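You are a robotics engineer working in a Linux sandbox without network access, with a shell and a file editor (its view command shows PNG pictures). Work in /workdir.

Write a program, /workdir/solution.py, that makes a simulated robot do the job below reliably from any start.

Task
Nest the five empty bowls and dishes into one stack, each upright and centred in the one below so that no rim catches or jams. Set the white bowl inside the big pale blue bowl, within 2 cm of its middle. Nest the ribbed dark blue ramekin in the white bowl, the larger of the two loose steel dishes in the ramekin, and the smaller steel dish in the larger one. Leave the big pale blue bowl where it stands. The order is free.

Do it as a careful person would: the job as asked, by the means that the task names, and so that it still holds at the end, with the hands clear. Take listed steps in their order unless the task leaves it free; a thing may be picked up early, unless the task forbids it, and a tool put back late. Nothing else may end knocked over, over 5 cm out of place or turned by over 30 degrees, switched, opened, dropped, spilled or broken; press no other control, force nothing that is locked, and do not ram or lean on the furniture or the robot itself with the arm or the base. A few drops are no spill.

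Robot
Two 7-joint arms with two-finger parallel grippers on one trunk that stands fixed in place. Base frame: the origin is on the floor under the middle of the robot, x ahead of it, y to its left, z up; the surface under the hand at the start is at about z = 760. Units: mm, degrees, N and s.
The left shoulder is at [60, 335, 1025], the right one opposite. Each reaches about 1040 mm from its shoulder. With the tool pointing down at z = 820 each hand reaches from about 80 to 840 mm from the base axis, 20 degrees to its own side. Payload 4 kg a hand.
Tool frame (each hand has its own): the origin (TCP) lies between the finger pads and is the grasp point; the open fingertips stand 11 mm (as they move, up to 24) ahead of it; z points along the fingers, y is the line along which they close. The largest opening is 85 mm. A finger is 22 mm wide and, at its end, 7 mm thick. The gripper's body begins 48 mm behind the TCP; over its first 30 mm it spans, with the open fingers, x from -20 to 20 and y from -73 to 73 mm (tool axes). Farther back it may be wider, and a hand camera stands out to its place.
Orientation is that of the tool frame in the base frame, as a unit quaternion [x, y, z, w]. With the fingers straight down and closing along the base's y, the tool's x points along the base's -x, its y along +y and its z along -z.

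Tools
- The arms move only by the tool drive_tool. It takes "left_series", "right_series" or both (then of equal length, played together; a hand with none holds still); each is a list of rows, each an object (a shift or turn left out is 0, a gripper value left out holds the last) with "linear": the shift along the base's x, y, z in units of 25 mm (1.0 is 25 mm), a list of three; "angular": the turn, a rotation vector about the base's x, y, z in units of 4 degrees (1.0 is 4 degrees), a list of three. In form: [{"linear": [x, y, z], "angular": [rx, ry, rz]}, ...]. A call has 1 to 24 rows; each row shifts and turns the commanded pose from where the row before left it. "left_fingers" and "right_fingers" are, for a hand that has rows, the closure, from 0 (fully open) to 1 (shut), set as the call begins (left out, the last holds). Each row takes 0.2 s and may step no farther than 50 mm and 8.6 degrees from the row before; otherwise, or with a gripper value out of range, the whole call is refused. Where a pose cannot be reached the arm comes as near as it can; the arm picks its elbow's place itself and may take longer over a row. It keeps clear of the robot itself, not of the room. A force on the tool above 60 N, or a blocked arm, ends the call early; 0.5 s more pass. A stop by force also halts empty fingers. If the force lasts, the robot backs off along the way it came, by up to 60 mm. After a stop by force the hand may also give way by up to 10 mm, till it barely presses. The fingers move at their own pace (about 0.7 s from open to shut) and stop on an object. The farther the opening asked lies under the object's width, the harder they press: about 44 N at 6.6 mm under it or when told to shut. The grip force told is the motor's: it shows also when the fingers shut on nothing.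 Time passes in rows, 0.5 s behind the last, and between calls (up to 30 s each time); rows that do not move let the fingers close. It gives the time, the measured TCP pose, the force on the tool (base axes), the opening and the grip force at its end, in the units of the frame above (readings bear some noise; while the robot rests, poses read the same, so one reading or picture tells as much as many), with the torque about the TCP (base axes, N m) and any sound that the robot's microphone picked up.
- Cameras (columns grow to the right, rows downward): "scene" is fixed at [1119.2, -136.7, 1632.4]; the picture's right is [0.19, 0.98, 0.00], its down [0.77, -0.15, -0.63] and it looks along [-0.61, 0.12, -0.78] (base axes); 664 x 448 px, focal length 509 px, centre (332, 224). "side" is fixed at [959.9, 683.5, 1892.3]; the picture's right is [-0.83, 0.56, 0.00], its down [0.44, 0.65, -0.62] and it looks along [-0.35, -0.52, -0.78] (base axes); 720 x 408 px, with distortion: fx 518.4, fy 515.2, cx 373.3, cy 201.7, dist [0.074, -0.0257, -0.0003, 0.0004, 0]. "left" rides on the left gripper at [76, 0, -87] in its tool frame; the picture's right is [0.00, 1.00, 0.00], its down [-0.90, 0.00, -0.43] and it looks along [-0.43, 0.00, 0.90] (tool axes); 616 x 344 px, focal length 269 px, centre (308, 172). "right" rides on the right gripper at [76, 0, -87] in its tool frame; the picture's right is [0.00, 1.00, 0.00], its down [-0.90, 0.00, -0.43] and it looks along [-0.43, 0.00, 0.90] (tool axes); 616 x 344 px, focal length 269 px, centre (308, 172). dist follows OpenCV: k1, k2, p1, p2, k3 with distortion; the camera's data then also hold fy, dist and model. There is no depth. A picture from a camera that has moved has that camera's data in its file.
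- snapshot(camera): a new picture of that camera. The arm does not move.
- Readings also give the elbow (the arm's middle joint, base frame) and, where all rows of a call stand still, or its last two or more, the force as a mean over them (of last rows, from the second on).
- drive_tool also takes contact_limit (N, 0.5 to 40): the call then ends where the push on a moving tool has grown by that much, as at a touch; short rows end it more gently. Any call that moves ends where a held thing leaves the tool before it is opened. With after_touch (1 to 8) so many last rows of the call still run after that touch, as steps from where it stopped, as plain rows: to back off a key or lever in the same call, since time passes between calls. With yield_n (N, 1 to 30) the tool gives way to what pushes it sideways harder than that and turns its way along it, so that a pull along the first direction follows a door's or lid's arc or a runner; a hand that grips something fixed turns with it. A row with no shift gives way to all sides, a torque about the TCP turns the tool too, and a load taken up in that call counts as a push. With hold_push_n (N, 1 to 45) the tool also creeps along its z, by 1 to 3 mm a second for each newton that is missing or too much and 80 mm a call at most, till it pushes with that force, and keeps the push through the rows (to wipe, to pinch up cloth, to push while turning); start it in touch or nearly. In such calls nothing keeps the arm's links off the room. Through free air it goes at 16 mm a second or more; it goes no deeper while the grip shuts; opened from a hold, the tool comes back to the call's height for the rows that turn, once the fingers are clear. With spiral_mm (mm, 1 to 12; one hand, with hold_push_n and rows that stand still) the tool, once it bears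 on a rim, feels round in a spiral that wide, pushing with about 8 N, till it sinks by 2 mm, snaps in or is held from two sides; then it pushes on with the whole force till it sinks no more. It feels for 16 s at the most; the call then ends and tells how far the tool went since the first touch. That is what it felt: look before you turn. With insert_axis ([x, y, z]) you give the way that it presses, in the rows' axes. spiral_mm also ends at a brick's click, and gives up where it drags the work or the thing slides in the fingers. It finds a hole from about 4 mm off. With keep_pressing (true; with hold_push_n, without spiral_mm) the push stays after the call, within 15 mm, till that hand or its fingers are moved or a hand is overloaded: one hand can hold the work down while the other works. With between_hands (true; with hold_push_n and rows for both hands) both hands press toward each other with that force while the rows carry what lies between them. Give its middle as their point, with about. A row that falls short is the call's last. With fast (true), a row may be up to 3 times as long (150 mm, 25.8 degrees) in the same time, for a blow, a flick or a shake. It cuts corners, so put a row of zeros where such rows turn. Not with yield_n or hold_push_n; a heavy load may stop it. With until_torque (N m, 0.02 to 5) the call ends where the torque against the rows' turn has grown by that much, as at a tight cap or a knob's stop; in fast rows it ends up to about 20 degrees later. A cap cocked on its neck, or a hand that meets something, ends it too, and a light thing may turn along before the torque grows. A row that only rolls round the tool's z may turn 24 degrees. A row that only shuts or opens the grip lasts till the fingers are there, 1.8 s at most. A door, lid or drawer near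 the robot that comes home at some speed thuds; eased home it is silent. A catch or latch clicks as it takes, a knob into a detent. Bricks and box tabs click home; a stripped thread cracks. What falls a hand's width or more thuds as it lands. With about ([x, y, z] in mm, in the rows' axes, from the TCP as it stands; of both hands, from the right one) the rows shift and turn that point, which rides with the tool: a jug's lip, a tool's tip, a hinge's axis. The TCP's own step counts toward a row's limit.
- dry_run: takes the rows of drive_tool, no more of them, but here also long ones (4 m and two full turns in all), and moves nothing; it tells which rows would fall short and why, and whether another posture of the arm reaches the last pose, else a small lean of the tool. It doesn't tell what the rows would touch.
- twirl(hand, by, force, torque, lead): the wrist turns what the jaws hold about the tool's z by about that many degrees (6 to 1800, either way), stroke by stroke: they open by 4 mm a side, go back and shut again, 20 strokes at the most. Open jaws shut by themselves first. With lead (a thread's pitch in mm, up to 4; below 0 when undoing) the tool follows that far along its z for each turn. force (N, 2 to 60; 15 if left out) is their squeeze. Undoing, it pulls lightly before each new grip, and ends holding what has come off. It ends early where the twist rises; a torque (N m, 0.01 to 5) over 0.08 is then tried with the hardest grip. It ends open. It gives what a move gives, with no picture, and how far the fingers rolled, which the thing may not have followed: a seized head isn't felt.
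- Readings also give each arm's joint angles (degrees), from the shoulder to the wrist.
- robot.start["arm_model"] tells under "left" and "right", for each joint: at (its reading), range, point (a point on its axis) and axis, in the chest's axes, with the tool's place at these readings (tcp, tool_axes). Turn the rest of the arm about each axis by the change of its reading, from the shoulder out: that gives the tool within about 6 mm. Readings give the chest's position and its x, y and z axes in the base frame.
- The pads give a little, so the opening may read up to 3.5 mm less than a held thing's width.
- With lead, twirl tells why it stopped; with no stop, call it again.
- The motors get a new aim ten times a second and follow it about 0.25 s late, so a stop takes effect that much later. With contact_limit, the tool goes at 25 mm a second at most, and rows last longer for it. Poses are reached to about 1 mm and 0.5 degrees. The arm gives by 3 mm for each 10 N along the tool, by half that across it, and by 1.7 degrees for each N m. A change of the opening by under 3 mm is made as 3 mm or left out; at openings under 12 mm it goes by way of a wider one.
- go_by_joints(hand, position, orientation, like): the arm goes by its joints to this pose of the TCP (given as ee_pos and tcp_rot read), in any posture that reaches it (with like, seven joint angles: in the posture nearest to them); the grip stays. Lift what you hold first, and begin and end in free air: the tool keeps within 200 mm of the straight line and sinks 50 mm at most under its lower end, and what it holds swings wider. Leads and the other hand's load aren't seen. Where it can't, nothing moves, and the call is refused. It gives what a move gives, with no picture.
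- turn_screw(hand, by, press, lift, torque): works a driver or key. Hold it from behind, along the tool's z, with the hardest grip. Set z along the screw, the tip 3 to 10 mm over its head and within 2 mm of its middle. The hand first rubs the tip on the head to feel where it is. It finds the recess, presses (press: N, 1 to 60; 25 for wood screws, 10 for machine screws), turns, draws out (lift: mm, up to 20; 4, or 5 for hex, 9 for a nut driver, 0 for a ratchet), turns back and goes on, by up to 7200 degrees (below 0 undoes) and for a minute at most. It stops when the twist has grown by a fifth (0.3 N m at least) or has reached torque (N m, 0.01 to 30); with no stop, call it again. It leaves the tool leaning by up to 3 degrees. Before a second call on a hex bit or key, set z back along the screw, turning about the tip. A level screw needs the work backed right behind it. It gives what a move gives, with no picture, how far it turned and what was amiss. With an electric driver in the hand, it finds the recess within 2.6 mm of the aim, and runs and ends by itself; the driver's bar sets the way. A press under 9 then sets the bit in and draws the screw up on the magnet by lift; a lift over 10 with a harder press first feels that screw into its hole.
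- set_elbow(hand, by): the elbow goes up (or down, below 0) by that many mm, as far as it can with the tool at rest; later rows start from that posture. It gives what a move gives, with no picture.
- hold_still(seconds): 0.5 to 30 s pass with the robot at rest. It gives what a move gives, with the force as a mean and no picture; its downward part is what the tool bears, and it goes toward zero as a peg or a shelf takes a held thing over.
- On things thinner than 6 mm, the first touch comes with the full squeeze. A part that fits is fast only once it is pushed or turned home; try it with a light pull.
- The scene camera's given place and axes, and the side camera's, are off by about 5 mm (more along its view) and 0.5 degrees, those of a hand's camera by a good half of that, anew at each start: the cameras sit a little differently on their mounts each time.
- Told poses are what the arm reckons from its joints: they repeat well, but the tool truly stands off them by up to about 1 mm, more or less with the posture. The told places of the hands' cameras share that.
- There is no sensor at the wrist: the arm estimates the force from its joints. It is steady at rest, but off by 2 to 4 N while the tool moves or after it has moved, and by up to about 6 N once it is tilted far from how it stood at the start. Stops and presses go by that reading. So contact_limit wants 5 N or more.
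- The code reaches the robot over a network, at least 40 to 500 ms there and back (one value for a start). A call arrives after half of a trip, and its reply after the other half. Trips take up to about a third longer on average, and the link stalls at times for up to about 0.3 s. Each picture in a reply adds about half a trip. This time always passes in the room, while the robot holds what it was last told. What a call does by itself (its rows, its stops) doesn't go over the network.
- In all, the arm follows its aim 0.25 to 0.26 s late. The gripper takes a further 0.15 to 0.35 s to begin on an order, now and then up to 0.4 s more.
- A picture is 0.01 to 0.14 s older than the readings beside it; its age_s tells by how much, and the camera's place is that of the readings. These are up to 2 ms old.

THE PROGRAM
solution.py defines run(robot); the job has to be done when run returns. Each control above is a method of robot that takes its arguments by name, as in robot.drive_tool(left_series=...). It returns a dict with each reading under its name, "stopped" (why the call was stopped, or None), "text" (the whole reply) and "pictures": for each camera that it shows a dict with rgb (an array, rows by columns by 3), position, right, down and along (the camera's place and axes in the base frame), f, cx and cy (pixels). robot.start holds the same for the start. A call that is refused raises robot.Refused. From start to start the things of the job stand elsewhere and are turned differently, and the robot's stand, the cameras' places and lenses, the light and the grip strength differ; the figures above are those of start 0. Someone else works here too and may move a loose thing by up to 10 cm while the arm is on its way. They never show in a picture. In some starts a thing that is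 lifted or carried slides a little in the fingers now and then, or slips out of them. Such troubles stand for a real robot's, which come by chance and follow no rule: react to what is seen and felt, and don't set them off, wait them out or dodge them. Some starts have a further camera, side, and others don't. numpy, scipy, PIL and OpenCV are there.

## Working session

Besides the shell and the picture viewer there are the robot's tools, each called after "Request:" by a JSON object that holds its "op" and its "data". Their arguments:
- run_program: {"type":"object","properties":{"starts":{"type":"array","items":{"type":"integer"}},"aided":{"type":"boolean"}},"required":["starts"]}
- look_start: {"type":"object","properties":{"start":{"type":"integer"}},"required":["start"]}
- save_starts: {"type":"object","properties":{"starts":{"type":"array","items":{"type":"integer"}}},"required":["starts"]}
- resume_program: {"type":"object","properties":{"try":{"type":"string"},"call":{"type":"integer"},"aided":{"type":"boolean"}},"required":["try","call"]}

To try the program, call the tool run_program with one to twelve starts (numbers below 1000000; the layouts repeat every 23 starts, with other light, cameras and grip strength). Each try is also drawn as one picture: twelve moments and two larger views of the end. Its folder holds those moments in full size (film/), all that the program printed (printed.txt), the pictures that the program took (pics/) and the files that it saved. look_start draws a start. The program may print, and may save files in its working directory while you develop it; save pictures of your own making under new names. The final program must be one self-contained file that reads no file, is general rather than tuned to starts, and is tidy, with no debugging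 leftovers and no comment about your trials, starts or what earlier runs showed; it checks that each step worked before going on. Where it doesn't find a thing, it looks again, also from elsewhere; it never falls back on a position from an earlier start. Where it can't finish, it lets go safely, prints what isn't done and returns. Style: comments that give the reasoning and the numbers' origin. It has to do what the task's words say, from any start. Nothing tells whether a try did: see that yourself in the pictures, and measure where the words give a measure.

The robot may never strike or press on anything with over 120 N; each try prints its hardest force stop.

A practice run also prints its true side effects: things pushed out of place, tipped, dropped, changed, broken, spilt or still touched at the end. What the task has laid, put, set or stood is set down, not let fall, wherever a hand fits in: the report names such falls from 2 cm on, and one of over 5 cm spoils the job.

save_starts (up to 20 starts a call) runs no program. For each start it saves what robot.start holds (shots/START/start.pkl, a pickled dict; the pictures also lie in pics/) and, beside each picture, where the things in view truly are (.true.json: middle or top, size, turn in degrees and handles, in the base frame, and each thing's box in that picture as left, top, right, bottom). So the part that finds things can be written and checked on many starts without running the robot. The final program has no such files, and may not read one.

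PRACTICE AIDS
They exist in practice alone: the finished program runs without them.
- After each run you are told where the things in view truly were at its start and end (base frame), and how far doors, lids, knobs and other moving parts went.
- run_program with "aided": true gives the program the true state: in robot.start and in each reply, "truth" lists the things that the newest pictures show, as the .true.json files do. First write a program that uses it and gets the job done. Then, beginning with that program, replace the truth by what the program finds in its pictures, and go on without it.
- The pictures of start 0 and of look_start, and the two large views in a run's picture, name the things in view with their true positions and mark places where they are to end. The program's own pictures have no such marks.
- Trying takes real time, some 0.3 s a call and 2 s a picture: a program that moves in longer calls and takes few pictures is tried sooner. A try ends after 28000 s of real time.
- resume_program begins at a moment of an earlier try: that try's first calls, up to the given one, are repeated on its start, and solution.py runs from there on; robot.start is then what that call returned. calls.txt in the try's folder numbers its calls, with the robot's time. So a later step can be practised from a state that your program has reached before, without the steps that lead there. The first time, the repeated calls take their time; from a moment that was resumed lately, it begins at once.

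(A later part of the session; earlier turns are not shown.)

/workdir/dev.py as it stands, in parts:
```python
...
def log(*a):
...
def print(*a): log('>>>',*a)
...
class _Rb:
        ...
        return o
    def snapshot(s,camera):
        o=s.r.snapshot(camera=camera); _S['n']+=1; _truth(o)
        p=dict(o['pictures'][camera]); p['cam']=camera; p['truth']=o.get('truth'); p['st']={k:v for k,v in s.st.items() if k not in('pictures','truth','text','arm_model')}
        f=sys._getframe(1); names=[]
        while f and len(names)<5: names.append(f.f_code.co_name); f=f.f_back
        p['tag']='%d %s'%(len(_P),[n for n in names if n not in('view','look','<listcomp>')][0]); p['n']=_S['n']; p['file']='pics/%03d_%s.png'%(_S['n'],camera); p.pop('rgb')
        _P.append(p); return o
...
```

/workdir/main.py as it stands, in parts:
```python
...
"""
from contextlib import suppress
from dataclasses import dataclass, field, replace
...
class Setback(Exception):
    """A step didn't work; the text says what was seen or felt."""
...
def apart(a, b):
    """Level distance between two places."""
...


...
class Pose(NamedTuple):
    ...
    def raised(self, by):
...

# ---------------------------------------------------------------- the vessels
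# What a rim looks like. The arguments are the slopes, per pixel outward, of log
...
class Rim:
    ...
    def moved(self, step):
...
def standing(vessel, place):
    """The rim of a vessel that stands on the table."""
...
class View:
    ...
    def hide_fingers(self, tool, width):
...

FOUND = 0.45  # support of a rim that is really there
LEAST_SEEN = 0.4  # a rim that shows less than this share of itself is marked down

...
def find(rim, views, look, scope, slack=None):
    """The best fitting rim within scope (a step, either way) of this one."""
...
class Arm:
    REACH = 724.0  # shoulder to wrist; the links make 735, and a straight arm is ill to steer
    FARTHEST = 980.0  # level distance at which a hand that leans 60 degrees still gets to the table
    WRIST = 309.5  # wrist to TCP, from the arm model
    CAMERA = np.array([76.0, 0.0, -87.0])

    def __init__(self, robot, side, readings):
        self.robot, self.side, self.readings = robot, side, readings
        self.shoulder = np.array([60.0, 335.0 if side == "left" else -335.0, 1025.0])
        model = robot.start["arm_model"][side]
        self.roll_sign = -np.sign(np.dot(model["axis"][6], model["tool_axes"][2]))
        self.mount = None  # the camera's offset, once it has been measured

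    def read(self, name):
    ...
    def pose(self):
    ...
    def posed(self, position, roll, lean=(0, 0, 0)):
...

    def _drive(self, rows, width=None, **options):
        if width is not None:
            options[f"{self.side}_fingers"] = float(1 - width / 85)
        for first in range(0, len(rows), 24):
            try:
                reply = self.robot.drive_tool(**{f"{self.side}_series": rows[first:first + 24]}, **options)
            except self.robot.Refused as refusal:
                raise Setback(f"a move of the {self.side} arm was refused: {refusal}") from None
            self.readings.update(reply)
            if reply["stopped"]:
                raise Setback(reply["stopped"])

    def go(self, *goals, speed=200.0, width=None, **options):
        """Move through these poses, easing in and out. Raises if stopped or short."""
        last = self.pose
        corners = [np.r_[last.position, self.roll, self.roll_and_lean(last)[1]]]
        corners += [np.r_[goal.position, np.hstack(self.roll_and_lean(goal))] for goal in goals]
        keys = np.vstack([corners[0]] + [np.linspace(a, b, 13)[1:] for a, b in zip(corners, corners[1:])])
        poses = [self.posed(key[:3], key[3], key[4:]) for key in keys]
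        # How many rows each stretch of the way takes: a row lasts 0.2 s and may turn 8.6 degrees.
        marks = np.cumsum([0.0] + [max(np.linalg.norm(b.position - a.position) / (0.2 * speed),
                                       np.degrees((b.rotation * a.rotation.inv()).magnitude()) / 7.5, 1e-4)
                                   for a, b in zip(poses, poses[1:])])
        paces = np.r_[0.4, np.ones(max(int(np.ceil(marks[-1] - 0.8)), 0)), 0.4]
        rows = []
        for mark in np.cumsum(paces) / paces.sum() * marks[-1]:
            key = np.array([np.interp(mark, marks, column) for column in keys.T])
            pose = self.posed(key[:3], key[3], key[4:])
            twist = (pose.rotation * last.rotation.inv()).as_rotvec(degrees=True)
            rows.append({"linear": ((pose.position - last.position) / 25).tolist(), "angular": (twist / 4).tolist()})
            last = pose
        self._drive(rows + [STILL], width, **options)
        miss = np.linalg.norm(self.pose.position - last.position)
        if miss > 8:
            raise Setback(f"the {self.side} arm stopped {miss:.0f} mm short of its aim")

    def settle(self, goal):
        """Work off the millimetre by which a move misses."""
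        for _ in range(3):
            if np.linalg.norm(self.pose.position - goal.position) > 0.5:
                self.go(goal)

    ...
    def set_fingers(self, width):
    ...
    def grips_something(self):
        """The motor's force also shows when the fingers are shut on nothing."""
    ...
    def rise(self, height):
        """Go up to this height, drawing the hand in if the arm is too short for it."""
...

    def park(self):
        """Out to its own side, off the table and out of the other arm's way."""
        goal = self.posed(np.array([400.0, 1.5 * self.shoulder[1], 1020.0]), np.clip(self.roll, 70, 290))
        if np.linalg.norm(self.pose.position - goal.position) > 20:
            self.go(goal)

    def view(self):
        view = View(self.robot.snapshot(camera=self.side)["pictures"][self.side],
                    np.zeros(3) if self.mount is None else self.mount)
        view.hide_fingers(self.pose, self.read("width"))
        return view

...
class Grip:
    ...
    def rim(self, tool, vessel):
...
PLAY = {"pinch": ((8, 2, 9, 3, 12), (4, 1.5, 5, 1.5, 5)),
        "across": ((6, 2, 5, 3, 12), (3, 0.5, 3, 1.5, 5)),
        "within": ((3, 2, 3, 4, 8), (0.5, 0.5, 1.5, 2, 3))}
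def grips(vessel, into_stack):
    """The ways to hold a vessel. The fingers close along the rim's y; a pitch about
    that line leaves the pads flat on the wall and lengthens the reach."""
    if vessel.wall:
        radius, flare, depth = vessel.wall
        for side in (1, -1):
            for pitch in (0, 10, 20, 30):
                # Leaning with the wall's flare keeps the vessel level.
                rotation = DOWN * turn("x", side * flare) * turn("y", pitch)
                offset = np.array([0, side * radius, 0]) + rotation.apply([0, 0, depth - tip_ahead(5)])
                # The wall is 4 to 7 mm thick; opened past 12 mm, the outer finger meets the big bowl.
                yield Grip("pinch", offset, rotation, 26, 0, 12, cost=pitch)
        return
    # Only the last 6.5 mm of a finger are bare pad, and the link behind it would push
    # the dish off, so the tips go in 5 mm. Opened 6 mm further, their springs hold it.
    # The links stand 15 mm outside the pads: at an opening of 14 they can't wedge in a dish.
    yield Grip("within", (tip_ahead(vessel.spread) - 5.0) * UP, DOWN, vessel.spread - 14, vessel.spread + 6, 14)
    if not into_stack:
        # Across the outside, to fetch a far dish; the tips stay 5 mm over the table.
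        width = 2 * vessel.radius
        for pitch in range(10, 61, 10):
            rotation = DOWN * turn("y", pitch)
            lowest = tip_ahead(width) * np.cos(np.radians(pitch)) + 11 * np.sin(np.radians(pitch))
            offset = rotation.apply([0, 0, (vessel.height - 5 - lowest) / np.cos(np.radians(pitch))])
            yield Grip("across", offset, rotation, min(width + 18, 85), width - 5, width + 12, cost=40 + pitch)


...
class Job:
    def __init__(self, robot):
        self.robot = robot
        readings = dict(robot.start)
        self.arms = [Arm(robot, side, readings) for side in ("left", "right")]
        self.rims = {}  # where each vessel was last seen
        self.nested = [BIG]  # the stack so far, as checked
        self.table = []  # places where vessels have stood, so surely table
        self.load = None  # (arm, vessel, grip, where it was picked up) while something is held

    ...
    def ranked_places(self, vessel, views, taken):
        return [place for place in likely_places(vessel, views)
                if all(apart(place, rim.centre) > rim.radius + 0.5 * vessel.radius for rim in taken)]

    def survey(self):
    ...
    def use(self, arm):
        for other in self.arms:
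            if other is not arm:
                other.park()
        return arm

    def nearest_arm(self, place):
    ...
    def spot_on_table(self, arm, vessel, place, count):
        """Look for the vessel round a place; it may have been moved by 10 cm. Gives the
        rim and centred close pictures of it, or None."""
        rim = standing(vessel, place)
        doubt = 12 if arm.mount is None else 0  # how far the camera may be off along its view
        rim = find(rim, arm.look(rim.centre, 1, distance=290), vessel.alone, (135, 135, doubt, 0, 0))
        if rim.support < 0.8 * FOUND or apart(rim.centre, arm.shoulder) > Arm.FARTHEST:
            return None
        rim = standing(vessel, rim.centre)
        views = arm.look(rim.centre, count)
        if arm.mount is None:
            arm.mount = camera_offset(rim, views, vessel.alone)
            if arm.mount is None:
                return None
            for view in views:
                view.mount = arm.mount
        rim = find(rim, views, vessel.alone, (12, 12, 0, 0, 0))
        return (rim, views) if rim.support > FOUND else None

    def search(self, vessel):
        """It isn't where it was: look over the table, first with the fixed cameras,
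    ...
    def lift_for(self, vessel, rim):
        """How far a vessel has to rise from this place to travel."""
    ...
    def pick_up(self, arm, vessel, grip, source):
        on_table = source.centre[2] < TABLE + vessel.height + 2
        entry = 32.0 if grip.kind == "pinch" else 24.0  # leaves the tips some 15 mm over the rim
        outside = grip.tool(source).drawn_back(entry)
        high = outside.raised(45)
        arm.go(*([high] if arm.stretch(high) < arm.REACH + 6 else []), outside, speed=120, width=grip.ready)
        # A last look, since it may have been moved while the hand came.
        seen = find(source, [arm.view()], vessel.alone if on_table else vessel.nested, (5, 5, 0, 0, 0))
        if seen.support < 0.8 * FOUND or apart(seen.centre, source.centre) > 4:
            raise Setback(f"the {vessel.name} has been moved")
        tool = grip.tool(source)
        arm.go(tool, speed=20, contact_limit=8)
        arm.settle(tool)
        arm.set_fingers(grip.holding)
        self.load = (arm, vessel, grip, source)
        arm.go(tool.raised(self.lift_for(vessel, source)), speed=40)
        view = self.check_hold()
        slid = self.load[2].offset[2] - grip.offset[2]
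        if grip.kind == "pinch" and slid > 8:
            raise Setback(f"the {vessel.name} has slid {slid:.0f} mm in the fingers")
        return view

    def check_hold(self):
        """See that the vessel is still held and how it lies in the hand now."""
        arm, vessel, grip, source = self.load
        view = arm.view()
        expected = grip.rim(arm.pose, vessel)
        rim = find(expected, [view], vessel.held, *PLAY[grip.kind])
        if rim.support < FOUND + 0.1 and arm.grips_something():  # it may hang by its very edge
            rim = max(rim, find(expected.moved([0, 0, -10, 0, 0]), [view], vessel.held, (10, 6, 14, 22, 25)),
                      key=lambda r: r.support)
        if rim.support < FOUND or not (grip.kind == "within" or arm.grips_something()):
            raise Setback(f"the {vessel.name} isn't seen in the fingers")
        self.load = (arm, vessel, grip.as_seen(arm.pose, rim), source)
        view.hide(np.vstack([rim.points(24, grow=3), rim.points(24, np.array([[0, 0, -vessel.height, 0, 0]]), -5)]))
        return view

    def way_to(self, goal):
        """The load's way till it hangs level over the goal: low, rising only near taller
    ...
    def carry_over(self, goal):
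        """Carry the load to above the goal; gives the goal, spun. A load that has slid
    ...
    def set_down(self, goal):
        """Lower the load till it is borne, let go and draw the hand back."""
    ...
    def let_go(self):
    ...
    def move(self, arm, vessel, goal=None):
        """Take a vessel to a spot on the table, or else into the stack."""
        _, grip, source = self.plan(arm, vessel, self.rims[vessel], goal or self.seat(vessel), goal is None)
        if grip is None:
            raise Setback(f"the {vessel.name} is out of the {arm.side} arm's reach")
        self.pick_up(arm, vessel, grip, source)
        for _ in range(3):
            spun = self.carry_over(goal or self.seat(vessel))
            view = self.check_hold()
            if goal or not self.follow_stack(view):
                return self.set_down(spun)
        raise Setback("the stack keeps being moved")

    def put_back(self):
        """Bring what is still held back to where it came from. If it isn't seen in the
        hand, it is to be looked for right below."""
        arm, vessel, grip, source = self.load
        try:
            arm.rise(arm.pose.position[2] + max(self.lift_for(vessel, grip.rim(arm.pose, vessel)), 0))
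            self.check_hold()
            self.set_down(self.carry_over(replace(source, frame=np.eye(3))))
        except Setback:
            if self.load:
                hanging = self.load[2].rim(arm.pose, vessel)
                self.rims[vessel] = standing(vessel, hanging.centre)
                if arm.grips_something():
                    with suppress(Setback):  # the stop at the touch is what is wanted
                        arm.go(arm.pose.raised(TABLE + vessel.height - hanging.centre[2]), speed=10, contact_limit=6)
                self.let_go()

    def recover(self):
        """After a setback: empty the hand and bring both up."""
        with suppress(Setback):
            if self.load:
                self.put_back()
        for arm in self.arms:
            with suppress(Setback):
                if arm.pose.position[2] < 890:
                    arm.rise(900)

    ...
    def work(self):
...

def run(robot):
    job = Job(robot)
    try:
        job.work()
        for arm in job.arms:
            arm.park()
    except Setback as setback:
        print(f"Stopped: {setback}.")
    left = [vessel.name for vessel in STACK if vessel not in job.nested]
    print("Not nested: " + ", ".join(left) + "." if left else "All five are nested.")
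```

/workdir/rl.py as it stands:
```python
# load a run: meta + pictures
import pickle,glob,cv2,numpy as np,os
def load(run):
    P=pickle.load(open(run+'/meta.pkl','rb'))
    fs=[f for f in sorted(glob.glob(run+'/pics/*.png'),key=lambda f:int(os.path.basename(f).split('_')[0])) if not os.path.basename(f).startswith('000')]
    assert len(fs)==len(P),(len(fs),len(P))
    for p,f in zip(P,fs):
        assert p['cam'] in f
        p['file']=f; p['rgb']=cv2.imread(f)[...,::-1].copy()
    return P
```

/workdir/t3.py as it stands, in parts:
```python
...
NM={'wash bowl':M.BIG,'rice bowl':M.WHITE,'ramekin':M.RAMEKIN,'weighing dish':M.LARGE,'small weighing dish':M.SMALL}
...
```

```bash
cd /workdir; cat > sm.py <<'E'
import sys,glob,re,numpy as np
for d in sorted(glob.glob('runs/%s_start*'%sys.argv[1])):
    L=open(d+'/log.txt').read().splitlines(); print('==',d,L[-1].split()[0])
    for l in [l for l in L if re.search('>>> (Set|Sto|Not)|force |Error',l) and 'STOP' not in l][:10]: print('  ',l[:170])
    T=eval(L[-1].split('END ')[1]); n=['wash bowl','rice bowl','ramekin','weighing dish','small weighing dish']
    if len(T)==5: print('   off',[int(round(np.hypot(*(np.array(T[a][0])-T[b][0])[:2]))) for a,b in zip(n,n[1:])],'z',[int(T[a][0][2]) for a in n],'tilt',[T[a][1] for a in n],'big',T[n[0]][0][:2])
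E
python3 sm.py 012
```

```text
== runs/012_start13 347.1
   off [1, 1, 1, 2] z [788, 790, 815, 811, 813] tilt [0, 0, 1, 1, 1] big [647.0, 36.0]
== runs/012_start14 399.3
   off [1, 1, 1, 1] z [788, 790, 815, 811, 813] tilt [0, 0, 1, 1, 1] big [610.0, 26.0]
== runs/012_start16 323.8
   off [1, 0, 1, 1] z [788, 790, 816, 811, 813] tilt [0, 0, 1, 1, 1] big [536.0, -93.0]
== runs/012_start21 233.5
   225.5 #126 >>> Setback with the larger steel dish: the left arm stopped 28 mm short of its aim.
   226.3 #127 >>> Setback with the larger steel dish: the left arm stopped 90 mm short of its aim.
   227.0 #128 >>> Setback with the larger steel dish: the left arm stopped 84 mm short of its aim.
   227.8 #129 >>> Setback with the larger steel dish: the left arm stopped 82 mm short of its aim.
   228.6 #130 >>> Setback with the larger steel dish: the left arm stopped 80 mm short of its aim.
   229.4 #131 >>> Setback with the larger steel dish: the left arm stopped 77 mm short of its aim.
   230.1 #132 >>> Setback with the larger steel dish: the left arm stopped 74 mm short of its aim.
   233.5 #133 >>> Not nested: larger steel dish, smaller steel dish.
   off [1, 0, 173, 559] z [788, 790, 816, 771, 768] tilt [0, 0, 1, 0, 0] big [664.0, 131.0]
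== runs/012_start24 333.2
   off [1, 0, 1, 0] z [788, 790, 815, 810, 812] tilt [0, 0, 1, 1, 1] big [623.0, -52.0]
== runs/012_start6 321.4
   off [1, 0, 1, 1] z [788, 790, 815, 811, 813] tilt [0, 0, 2, 2, 2] big [595.0, 117.0]
== runs/012_start7 406.3
   194.2 #105 >>> Setback with the larger steel dish: the larger steel dish has been moved.
   off [1, 1, 1, 2] z [788, 790, 816, 811, 813] tilt [0, 0, 1, 1, 1] big [595.0, -36.0]
== runs/012_start9 441.4
   off [2, 0, 0, 0] z [788, 790, 816, 811, 813] tilt [0, 0, 2, 2, 2] big [605.0, -115.0]
```

```bash
cd /workdir; cp main.py main_v3.py; grep -E '#(11[3-9]|12[0-7]) ' runs/012_start21/log.txt | cut -c1-150; python3 - <<'E'
import pickle,numpy as np,glob
P=pickle.load(open('runs/012_start21/meta.pkl','rb'))
for p in P[-9:]:
    s=p['st']; print(p['n'],p['tag'],p['cam'],s['left_ee_pos'],s['left_joint angles'],s['left_elbow'])
st=pickle.load(open('shots/21/start.pkl','rb')); print(st['arm_model']['left']['range'])
E
tail -12 runs/012_start21/calls.txt; ls runs/012_start21/film
```

```text
203.7 #114 settle [-0.1 -0.  -0.3]
204.8 #115 step_down z 786.6 F [-2.2, 0.6, 0.8] w 67.2
206.0 #116 step_down z 786.3 F [-1.6, 0.1, 3.2] w 67.2
207.7 #117 set_fingers 79.4 -> 79.9 g 0.1 F [-0.7, 1.3, 0.0] z 785.3 roll 168 stretch 414
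215.1 #121    truth weighing dish -> [716.0, 296.0, 771.0] tilt 0
215.1 #121   find spot_on_table wash bowl pic 38 x1 scope 135 sup 0.97 c [663. 130. 816.] tilt 0.0 err [-1. -1.  0.] ttilt 0
225.5 #126 >>> Setback with the larger steel dish: the left arm stopped 28 mm short of its aim.
226.3 #127 >>> Setback with the larger steel dish: the left arm stopped 90 mm short of its aim.
96 32 spot_on_table left [883.6, 279.0, 869.6] [-5.6, 71.2, -44.2, 29.7, 45.6, 62.9, 54.6] [453.8, 375.9, 1164.9]
98 33 fixed_views scene [399.7, 502.3, 1020.5] [-70.0, 21.0, -58.4, 96.4, 18.3, 73.4, 48.0] [102.0, 469.9, 1419.9]
99 34 fixed_views side [399.7, 502.3, 1020.5] [-70.0, 21.0, -58.4, 96.4, 18.3, 73.4, 48.0] [102.0, 469.9, 1419.9]
102 35 pick_up left [908.3, 253.2, 801.6] [11.8, 64.4, 10.1, 67.0, 39.2, -0.4, -50.9] [432.8, 258.1, 1205.9]
109 36 check_hold left [927.0, 254.2, 819.5] [8.5, 64.7, 3.6, 61.6, 40.4, 5.3, -47.0] [436.9, 278.9, 1204.2]
111 37 check_hold left [711.6, 296.7, 821.4] [15.8, 50.7, 28.9, 113.7, 39.4, -45.6, -37.2] [377.0, 247.0, 1289.2]
121 38 spot_on_table left [666.1, 128.8, 1007.2] [31.7, 54.0, 49.9, 36.1, 141.4, -99.6, -153.6] [356.0, 155.9, 1268.2]
123 39 spot_on_table left [676.8, 146.3, 916.2] [28.4, 55.0, 34.2, 47.3, 152.6, -84.2, -54.9] [368.0, 171.1, 1263.1]
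125 40 spot_on_table left [641.5, 137.8, 916.3] [39.9, 54.4, 54.4, 59.4, 138.4, -83.5, -156.3] [330.0, 114.7, 1265.1]
[[-175.0, 175.0], [-126.0, 126.0], [-175.0, 175.0], [2.0, 145.0], [-175.0, 175.0], [-117.0, 117.0], [-175.0, 175.0]]
122 219.1 s drive_tool
123 219.2 s snapshot
124 223.2 s drive_tool
125 223.2 s snapshot
126 225.5 s drive_tool
127 226.3 s drive_tool
128 227.0 s drive_tool
129 227.8 s drive_tool
130 228.6 s drive_tool
131 229.4 s drive_tool
132 230.1 s drive_tool
133 233.5 s drive_tool
00_0s.png
01_23s.png
02_38s.png
03_57s.png
04_76s.png
05_91s.png
06_113s.png
07_128s.png
08_154s.png
09_177s.png
10_198s.png
11_234s.png
```

View /workdir/runs/012_start21/film.png

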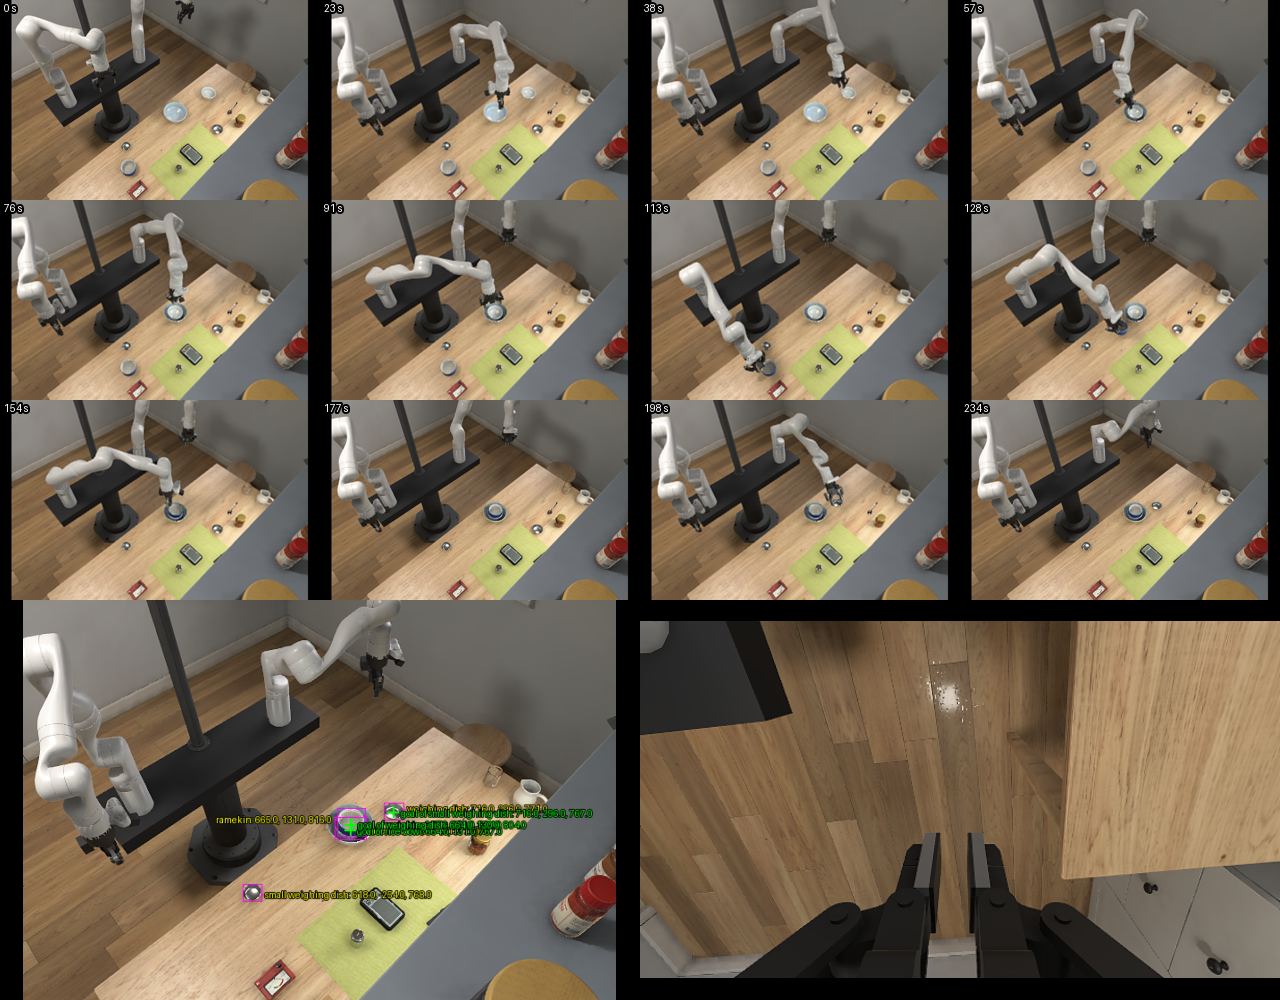

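```bash
cd /workdir && python3 - <<'E'
s=open('main.py').read()
def rep(a,b,n=1):
    global s
    assert s.count(a)==n,(a,s.count(a)); s=s.replace(a,b)
def between(a,b,new):
    global s
    i=s.index(a); j=s.index(b,i); s=s[:i]+new+s[j:]
rep("cost=40 + pitch","cost=40 + 2 * pitch")
rep('''        self.mount = None  # the camera's offset, once it has been measured
''','''        self.rest = np.array([400.0, 1.5 * self.shoulder[1], 1020.0])  # off the table, at its own side
        self.mount = None  # the camera's offset, once it has been measured
        self.stuck = False  # its last move fell short
''')
between("    def _drive(","    def go(",'''    def _call(self, control, **arguments):
        try:
            reply = control(**arguments)
        except self.robot.Refused as refusal:
            raise Setback(f"a move of the {self.side} arm was refused: {refusal}") from None
        self.readings.update(reply)
        if reply["stopped"]:
            raise Setback(reply["stopped"])

    def _drive(self, rows, width=None, **options):
        if width is not None:
            options[f"{self.side}_fingers"] = float(1 - width / 85)
        for first in range(0, len(rows), 24):
            self._call(self.robot.drive_tool, **{f"{self.side}_series": rows[first:first + 24]}, **options)

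''')
between("        miss = np.linalg.norm(self.pose.position - last.position)","    def settle(",'''        miss, askew = difference(self.pose, last)
        self.stuck = miss > 8 or askew > 5
        if self.stuck:
            raise Setback(f"the {self.side} arm stopped {miss:.0f} mm and {askew:.0f} degrees short of its aim")

''')
between("        marks = np.cumsum([0.0] + [max(","        paces =",'''        lengths = np.array([difference(a, b) for a, b in zip(poses, poses[1:])]) / [0.2 * speed, 7.5]
        marks = np.r_[0, np.cumsum(lengths.max(axis=1) + 1e-4)]
''')
rep('''# ---------------------------------------------------------------- the vessels''','''def difference(a, b):
    """Distance and angle between two poses."""
    return np.linalg.norm(a.position - b.position), np.degrees((a.rotation * b.rotation.inv()).magnitude())


# ---------------------------------------------------------------- the vessels''')
between("    def park(","    def view(",'''    def untwist(self):
        """A hand that leans far can take the wrist through straight and out the other way,
        where its stops lie elsewhere. Then, or when stuck, go back to the plain posture."""
        swivel, bend = self.read("joint angles")[4:6]
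        if self.stuck or bend < 0 or abs(swivel) > 110:
            with suppress(Setback):
                self.rise(self.rest[2])  # a move by joints may sink 50 mm
            goal = self.posed(self.rest, 180)
            self._call(self.robot.go_by_joints, hand=self.side, position=goal.position.tolist(),
                       orientation=goal.rotation.as_quat().tolist(), like=self.PLAIN)
            self.stuck = False

    def park(self):
        self.untwist()
        if np.linalg.norm(self.pose.position - self.rest) > 20:
            self.go(self.posed(self.rest, np.clip(self.roll, 70, 290)))

''')
rep('''    CAMERA = np.array([76.0, 0.0, -87.0])
''','''    CAMERA = np.array([76.0, 0.0, -87.0])  # in the tool frame
    PLAIN = [-40, 15, -15, 95, 5, 70, 0]  # joints at rest: elbow up and a little out, wrist bent down
''')
rep('''            if other is not arm:
                other.park()
        return arm''','''            if other is not arm:
                other.park()
        arm.untwist()
        return arm''')
rep('''                if all(apart(place, rim.centre) > rim.radius + 0.5 * vessel.radius for rim in taken)]''',
'''                if all(apart(place, rim.centre) > rim.radius + 0.5 * vessel.radius for rim in taken)
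                and any(apart(place, arm.shoulder) < Arm.FARTHEST for arm in self.arms)]''')
between("def run(robot)","    left = [",'''def run(robot):
    job = Job(robot)
    job.work()
    for arm in job.arms:
        with suppress(Setback):
            arm.park()
''')
rep('''        """Take a vessel to a spot on the table, or else into the stack."""
''','''        """Take a vessel to a spot on the table, or else into the stack."""
        self.use(arm)
''')
open('main.py','w').write(s)
d=open('dev.py').read()
d=d.replace("    def snapshot(s,camera):","""    def go_by_joints(s,**k):
        log('BYJOINTS from',s.st[k['hand']+'_joint angles']); o=s.r.go_by_joints(**k); _S['n']+=1; _S['t']=o['t']; s.st.update(o); log('BYJOINTS',o['stopped'],o[k['hand']+'_joint angles'],o[k['hand']+'_ee_pos']); return o
    def snapshot(s,camera):""")
open('dev.py','w').write(d)
E
python3 -c "import main"; cat main.py dev.py > solution.py; sed -i "s/'>>> (Set|Sto|Not)|force |Error'/'>>> (Set|Sto|Not)|force |Error|BYJ'/" sm.py
python3 - <<'E'
import json,glob,pickle,numpy as np
S={}
for f in glob.glob('shots/*/pics/*.true.json'):
    for t in json.load(open(f))['things']:
        if 'centre' in t and 'size' in t: S.setdefault(t['name'],[]).append(t['centre']+t['size'])
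for n,v in S.items():
    v=np.array(v); print(n,len(v),v.min(0).tolist(),v.max(0)[:3].tolist())
J=np.array([pickle.load(open(f'shots/{s}/start.pkl','rb'))[h+'_joint angles'] for s in range(40) for h in('left','right')]); print(J.min(0),J.max(0))
J=np.array([p['st'][h+'_joint angles'] for r in glob.glob('runs/01[12]*') if 'start21' not in r for p in pickle.load(open(r+'/meta.pkl','rb')) for h in('left','right')]); print(J.min(0),J.max(0))
E
```

```text
rice bowl 160 [491.0, 101.0, 783.0, 104.0, 101.0, 46.0] [708.0, 428.0, 783.0]
ramekin 160 [477.0, -516.0, 783.0, 90.0, 88.0, 46.0] [740.0, -157.0, 783.0]
weighing dish 160 [531.0, 154.0, 771.0, 68.0, 68.0, 21.0] [932.0, 433.0, 771.0]
small weighing dish 160 [522.0, -424.0, 768.0, 56.0, 56.0, 17.0] [732.0, -145.0, 768.0]
wash bowl 156 [534.0, -134.0, 788.0, 156.0, 152.0, 56.0] [674.0, 117.0, 788.0]
teaspoon 12 [800.0, 420.0, 767.0, 140.0, 29.0, 14.0] [850.0, 470.0, 767.0]
battery tester 16 [766.0, -470.0, 770.0, 96.0, 66.0, 20.0] [816.0, -370.0, 770.0]
calibration weight 24 [846.0, -229.0, 795.0, 38.0, 38.0, 66.0] [896.0, -129.0, 795.0]
pocket scale 4 [830.0, -50.0, 773.0, 77.0, 127.0, 21.0] [830.0, -50.0, 773.0]
[ -51.9  -38.7  -85.9   69.4  -25.1   74.3 -156.7] [133.8  34.8  83.5  92.5  39.   98.8 161. ]
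[ -72.7   11.4  -63.2   25.9  -30.2  -10.2 -114.9] [ 66.9  65.7  64.8 130.1  42.1  96.2 111.1]
```

```bash
cd /workdir && python3 - <<'E'
import pickle
for s in range(40):
    st=pickle.load(open(f'shots/{s}/start.pkl','rb'))
    for h in('left','right'):
        j=st[h+'_joint angles']
        if j[1]<0 or abs(j[0])>60: print(s,h,j,st[h+'_ee_pos'],st[h+'_elbow'])
E
cat > t7.py <<'E'
import rl,glob,sys,numpy as np,main as M
from t3 import NM,view
res={}
for run in sorted(sum([glob.glob('runs/'+a) for a in sys.argv[1:]],[])):
    P=rl.load(run)
    for i,p in enumerate(P):
        for f in p.get('finds',[]):
            if f['who']=='spot_on_table' and f['nv']==2:
                V=NM[f['n']]; vs=[view(q) for q in P[i-1:i+1]]
                for v in vs: v.mount=f['mount']
                g=M.find(M.standing(V,f['centre']),vs,V.alone,(4,4,4,0,0))
                res.setdefault(f['n'],[]).append((g.centre[2]-760-V.height,f['sup']))
for n,v in res.items(): v=np.array(v); print(n,len(v),'z %.1f sd %.1f min %.1f max %.1f'%(v[:,0].mean(),v[:,0].std(),v[:,0].min(),v[:,0].max()),'sup min %.2f'%v[:,1].min())
E
python3 t7.py '011*' '012*'
python3 - <<'E'
import glob,re,collections,numpy as np
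R=collections.defaultdict(list)
for f in glob.glob('/workdir/runs/012*/log.txt'):
    for l in open(f):
        m=re.search(r'find (\w+) (.*) pic \d+ x(\d) scope (\d+) sup ([\d.]+)',l)
        if m: R[(m[1],m[2],m[4])].append(float(m[5]))
for k,v in sorted(R.items()): print(k,len(v),sorted(v)[:3])
E
```

```text
37 left [133.8, -38.7, 83.5, 83.8, 39.0, 98.8, 135.0] [462.6, 285.4, 1100.0] [246.9, 509.0, 1356.9]
rice bowl 15 z 0.6 sd 0.2 min 0.1 max 1.1 sup min 0.83
ramekin 15 z -0.4 sd 0.5 min -1.2 max 0.3 sup min 0.67
weighing dish 19 z -0.3 sd 0.8 min -1.8 max 0.8 sup min 0.63
small weighing dish 14 z -0.4 sd 0.6 min -1.4 max 0.7 sup min 0.68
('camera_offset', 'wash bowl', '15') 48 [0.8, 0.81, 0.83]
('check_hold', 'ramekin', '8') 23 [0.7, 0.74, 0.75]
('check_hold', 'rice bowl', '8') 23 [0.59, 0.6, 0.68]
('check_hold', 'small weighing dish', '3') 21 [0.59, 0.68, 0.72]
('check_hold', 'weighing dish', '3') 23 [0.5, 0.64, 0.66]
('check_hold', 'weighing dish', '6') 4 [0.8, 0.83, 0.85]
('follow_stack', 'wash bowl', '5') 30 [0.87, 0.88, 0.91]
('in_stack', 'ramekin', '12') 15 [0.81, 0.83, 0.84]
('in_stack', 'rice bowl', '12') 16 [0.89, 0.9, 0.9]
('in_stack', 'small weighing dish', '12') 7 [0.64, 0.66, 0.73]
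('in_stack', 'weighing dish', '12') 14 [0.67, 0.68, 0.69]
('pick_up', 'ramekin', '5') 8 [0.58, 0.67, 0.71]
('pick_up', 'rice bowl', '5') 8 [0.76, 0.82, 0.82]
('pick_up', 'small weighing dish', '5') 7 [0.56, 0.63, 0.73]
('pick_up', 'weighing dish', '5') 11 [0.01, 0.59, 0.6]
('spot_on_table', 'ramekin', '12') 8 [0.67, 0.7, 0.8]
('spot_on_table', 'ramekin', '135') 8 [0.45, 0.47, 0.55]
('spot_on_table', 'rice bowl', '12') 8 [0.83, 0.87, 0.87]
('spot_on_table', 'rice bowl', '135') 8 [0.8, 0.81, 0.82]
('spot_on_table', 'small weighing dish', '12') 7 [0.68, 0.71, 0.75]
('spot_on_table', 'small weighing dish', '135') 7 [0.49, 0.52, 0.57]
('spot_on_table', 'wash bowl', '12') 60 [0.8, 0.8, 0.81]
('spot_on_table', 'wash bowl', '135') 61 [0.83, 0.83, 0.83]
('spot_on_table', 'weighing dish', '12') 11 [0.63, 0.69, 0.73]
('spot_on_table', 'weighing dish', '135') 11 [0.6, 0.61, 0.69]
```

```bash
cd /workdir && cat > t8.py <<'E'
# support of the in-hand fit when the hand is empty
import rl,glob,sys,numpy as np,main as M
from t3 import NM,view
res={}
for run in sorted(sum([glob.glob('runs/'+a) for a in sys.argv[1:]],[])):
    for p in rl.load(run):
        if p['cam'] not in('left','right') or 'check_hold' in p['tag'] or not p.get('finds') and np.random.rand()<.6: continue
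        h=p['cam']; pose=M.Pose(np.array(p['st'][h+'_ee_pos']),M.Rotation.from_quat(p['st'][h+'_tcp_rot']))
        if p['st'][h+'_width']>52 or 'pick' in p['tag']: continue
        for V in (M.LARGE,M.SMALL):
            g=next(M.grips(V,True)); v=view(p); v.hide_fingers(pose,g.holding)
            res.setdefault(V.name,[]).append(M.find(g.rim(pose,V),[v],V.held,*M.PLAY['within']).support)
for n,v in res.items(): print(n,len(v),np.percentile(v,[50,90,99,100]).round(2))
E
python3 t8.py '012*'; grep -E 'check_hold weighing dish.*sup 0.5|check_hold small.*sup 0.5|check_hold rice.*sup 0.(5|60)|ramekin.*scope 135 sup 0.4' runs/012*/log.txt | cut -c1-110
```

```text
larger steel dish 162 [0.03 0.08 0.13 0.16]
smaller steel dish 162 [0.06 0.13 0.16 0.18]
runs/012_start13/log.txt: 51.6 #28   find check_hold rice bowl pic 10 x1 scope 8 sup 0.60 c [651.   36.5 875.2
runs/012_start14/log.txt: 62.3 #25   find check_hold rice bowl pic 10 x1 scope 8 sup 0.59 c [611.8  26.4 874.9
runs/012_start14/log.txt:123.4 #52   find spot_on_table ramekin pic 19 x1 scope 135 sup 0.45 c [ 548.  -205.8 
runs/012_start16/log.txt:206.4 #122   find check_hold weighing dish pic 40 x1 scope 3 sup 0.50 c [538.3 -94.2 
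runs/012_start24/log.txt:100.4 #54   find spot_on_table ramekin pic 18 x1 scope 135 sup 0.47 c [ 629.3 -432.6 
runs/012_start24/log.txt:294.2 #165   find check_hold small weighing dish pic 54 x1 scope 3 sup 0.59 c [621.8 
```

```bash
cd /workdir && python3 ov.py 012_start13 28 012_start14 25 52 012_start16 122 012_start24 54 165
```

```text
(no output)
```

View /workdir/v/a.png

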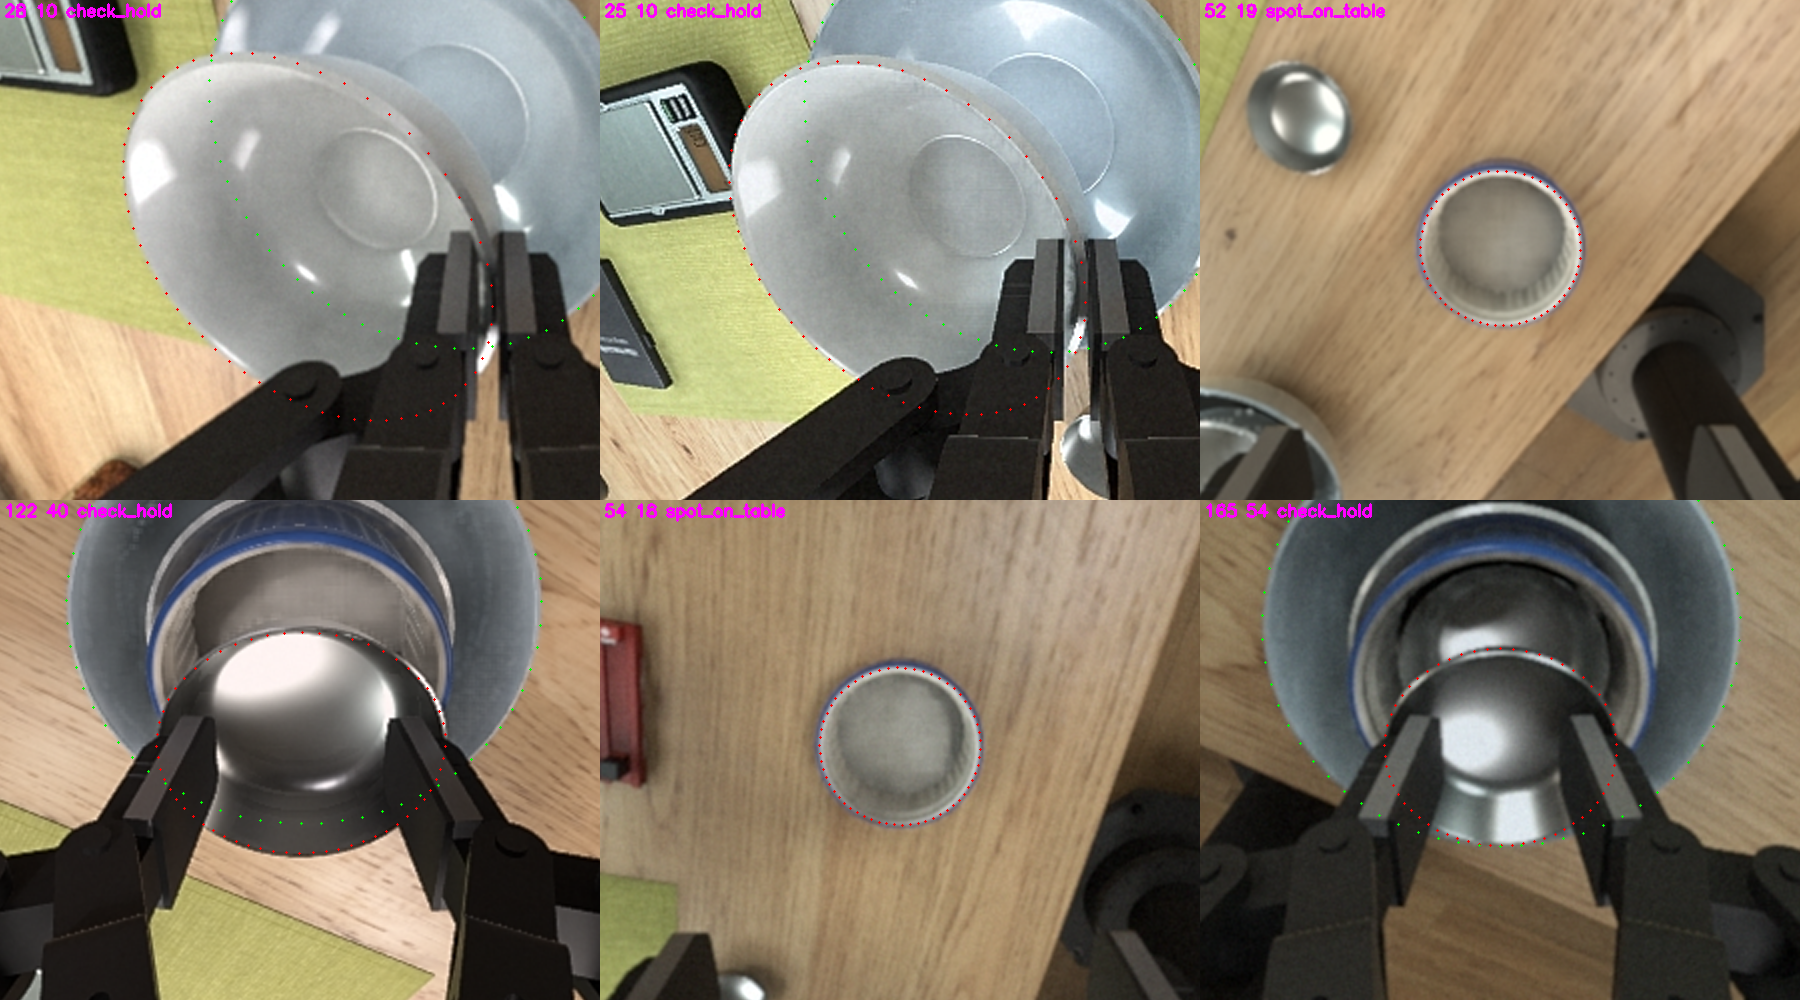

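```bash
cd /workdir && python3 - <<'E'
s=open('main.py').read()
def rep(a,b,n=1):
    global s
    assert s.count(a)==n,(a,s.count(a)); s=s.replace(a,b)
def between(a,b,new):
    global s
    i=s.index(a); j=s.index(b,i); s=s[:i]+new+s[j:]
rep('''FOUND = 0.45  # support of a rim that is really there
''','''# Grain and clutter give a rim a support of 0.3 or so; a true one, seen close, 0.5 to 1.
FOUND = 0.45
FAINT = 0.35  # enough where the rim is known to be near, as in the hand
HINT = 0.25  # enough to be worth a closer look
''')
rep("if rim.support < 0.8 * FOUND or apart(rim.centre, arm.shoulder)","if rim.support < HINT or apart(rim.centre, arm.shoulder)")
rep("seen.support < 0.8 * FOUND","seen.support < FAINT")
between("        if rim.support < FOUND + 0.1 and arm.grips","        self.load = (arm, vessel, grip.as_seen",'''        if rim.support < FOUND + 0.1 and arm.grips_something():  # it may hang by its very edge
            hanging = find(expected.moved([0, 0, -10, 0, 0]), [view], vessel.held, (10, 6, 14, 22, 25))
            rim = hanging if hanging.support > max(rim.support + 0.1, FOUND) else rim
        if rim.support < FAINT or not self.may_hold():
            raise Setback(f"the {vessel.name} isn't seen in the fingers")
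''')
rep('''    def check_hold(self):''','''    def may_hold(self):
        """Spread fingers don't feel their load; shut ones do."""
        arm, _, grip, _ = self.load
        return grip.kind == "within" or arm.grips_something()

    def check_hold(self):''')
between("    def put_back(","    def recover(",'''    def put_back(self):
        """Bring what is still held back to where it came from."""
        arm, vessel, grip, source = self.load
        source = replace(source, frame=np.eye(3))
        hanging = grip.rim(arm.pose, vessel)
        self.rims[vessel] = standing(vessel, hanging.centre)  # where to look, should it be gone
        with suppress(Setback):
            arm.rise(arm.pose.position[2] + self.lift_for(vessel, hanging))
            self.check_hold()
            self.set_down(self.carry_over(source))
        if self.load and self.may_hold():
            # Not seen, but perhaps held: open 15 mm over its old place, or at a touch before that.
            with suppress(Setback):
                way, spun = self.way_to(source)
                arm.go(*map(self.load[2].tool, way), speed=60)
                arm.go(self.load[2].tool(spun).raised(15), speed=10, contact_limit=6)
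        if self.load:
            self.let_go()

''')
rep('''        swivel, bend = self.read("joint angles")[4:6]
        if self.stuck or bend < 0 or abs(swivel) > 110:''','''        _, shoulder, _, _, swivel, wrist, _ = self.read("joint angles")
        if self.stuck or shoulder < 0 or wrist < 0 or abs(swivel) > 110:''')
rep('''where its stops lie elsewhere. Then, or when stuck, go back to the plain posture."""''','''where its stops lie elsewhere; so too the shoulder. Then, or when stuck, go back to
        the plain posture."""''')
between("        tool = grip.tool(source)\n        arm.go(tool, speed=20","        slid = ",'''        # Spread tips hold in a band of only 2.5 mm, so after a miss another depth is tried.
        tool = grip.tool(source).raised((0, 1.5, -1.0)[self.misses[vessel] % 3])
        arm.go(tool, speed=20, contact_limit=8)
        arm.settle(tool)
        self.load = (arm, vessel, grip, source)
        arm.set_fingers(grip.holding)
        self.misses[vessel] += 1
        arm.go(tool.raised(self.lift_for(vessel, source)), speed=40)
        self.check_hold()
        self.misses[vessel] -= 1
''')
rep('''mm in the fingers")
        return view
''','''mm in the fingers")
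''')
rep('''        self.load = None  # (arm''','''        self.misses = Counter()  # lifts that came up empty
        self.load = None  # (arm''')
rep("from contextlib","from collections import Counter\nfrom contextlib")
open('main.py','w').write(s)
E
python3 -c "import main"; cat main.py dev.py > solution.py; cp main.py main_v4.py
```

```text
(no output)
```

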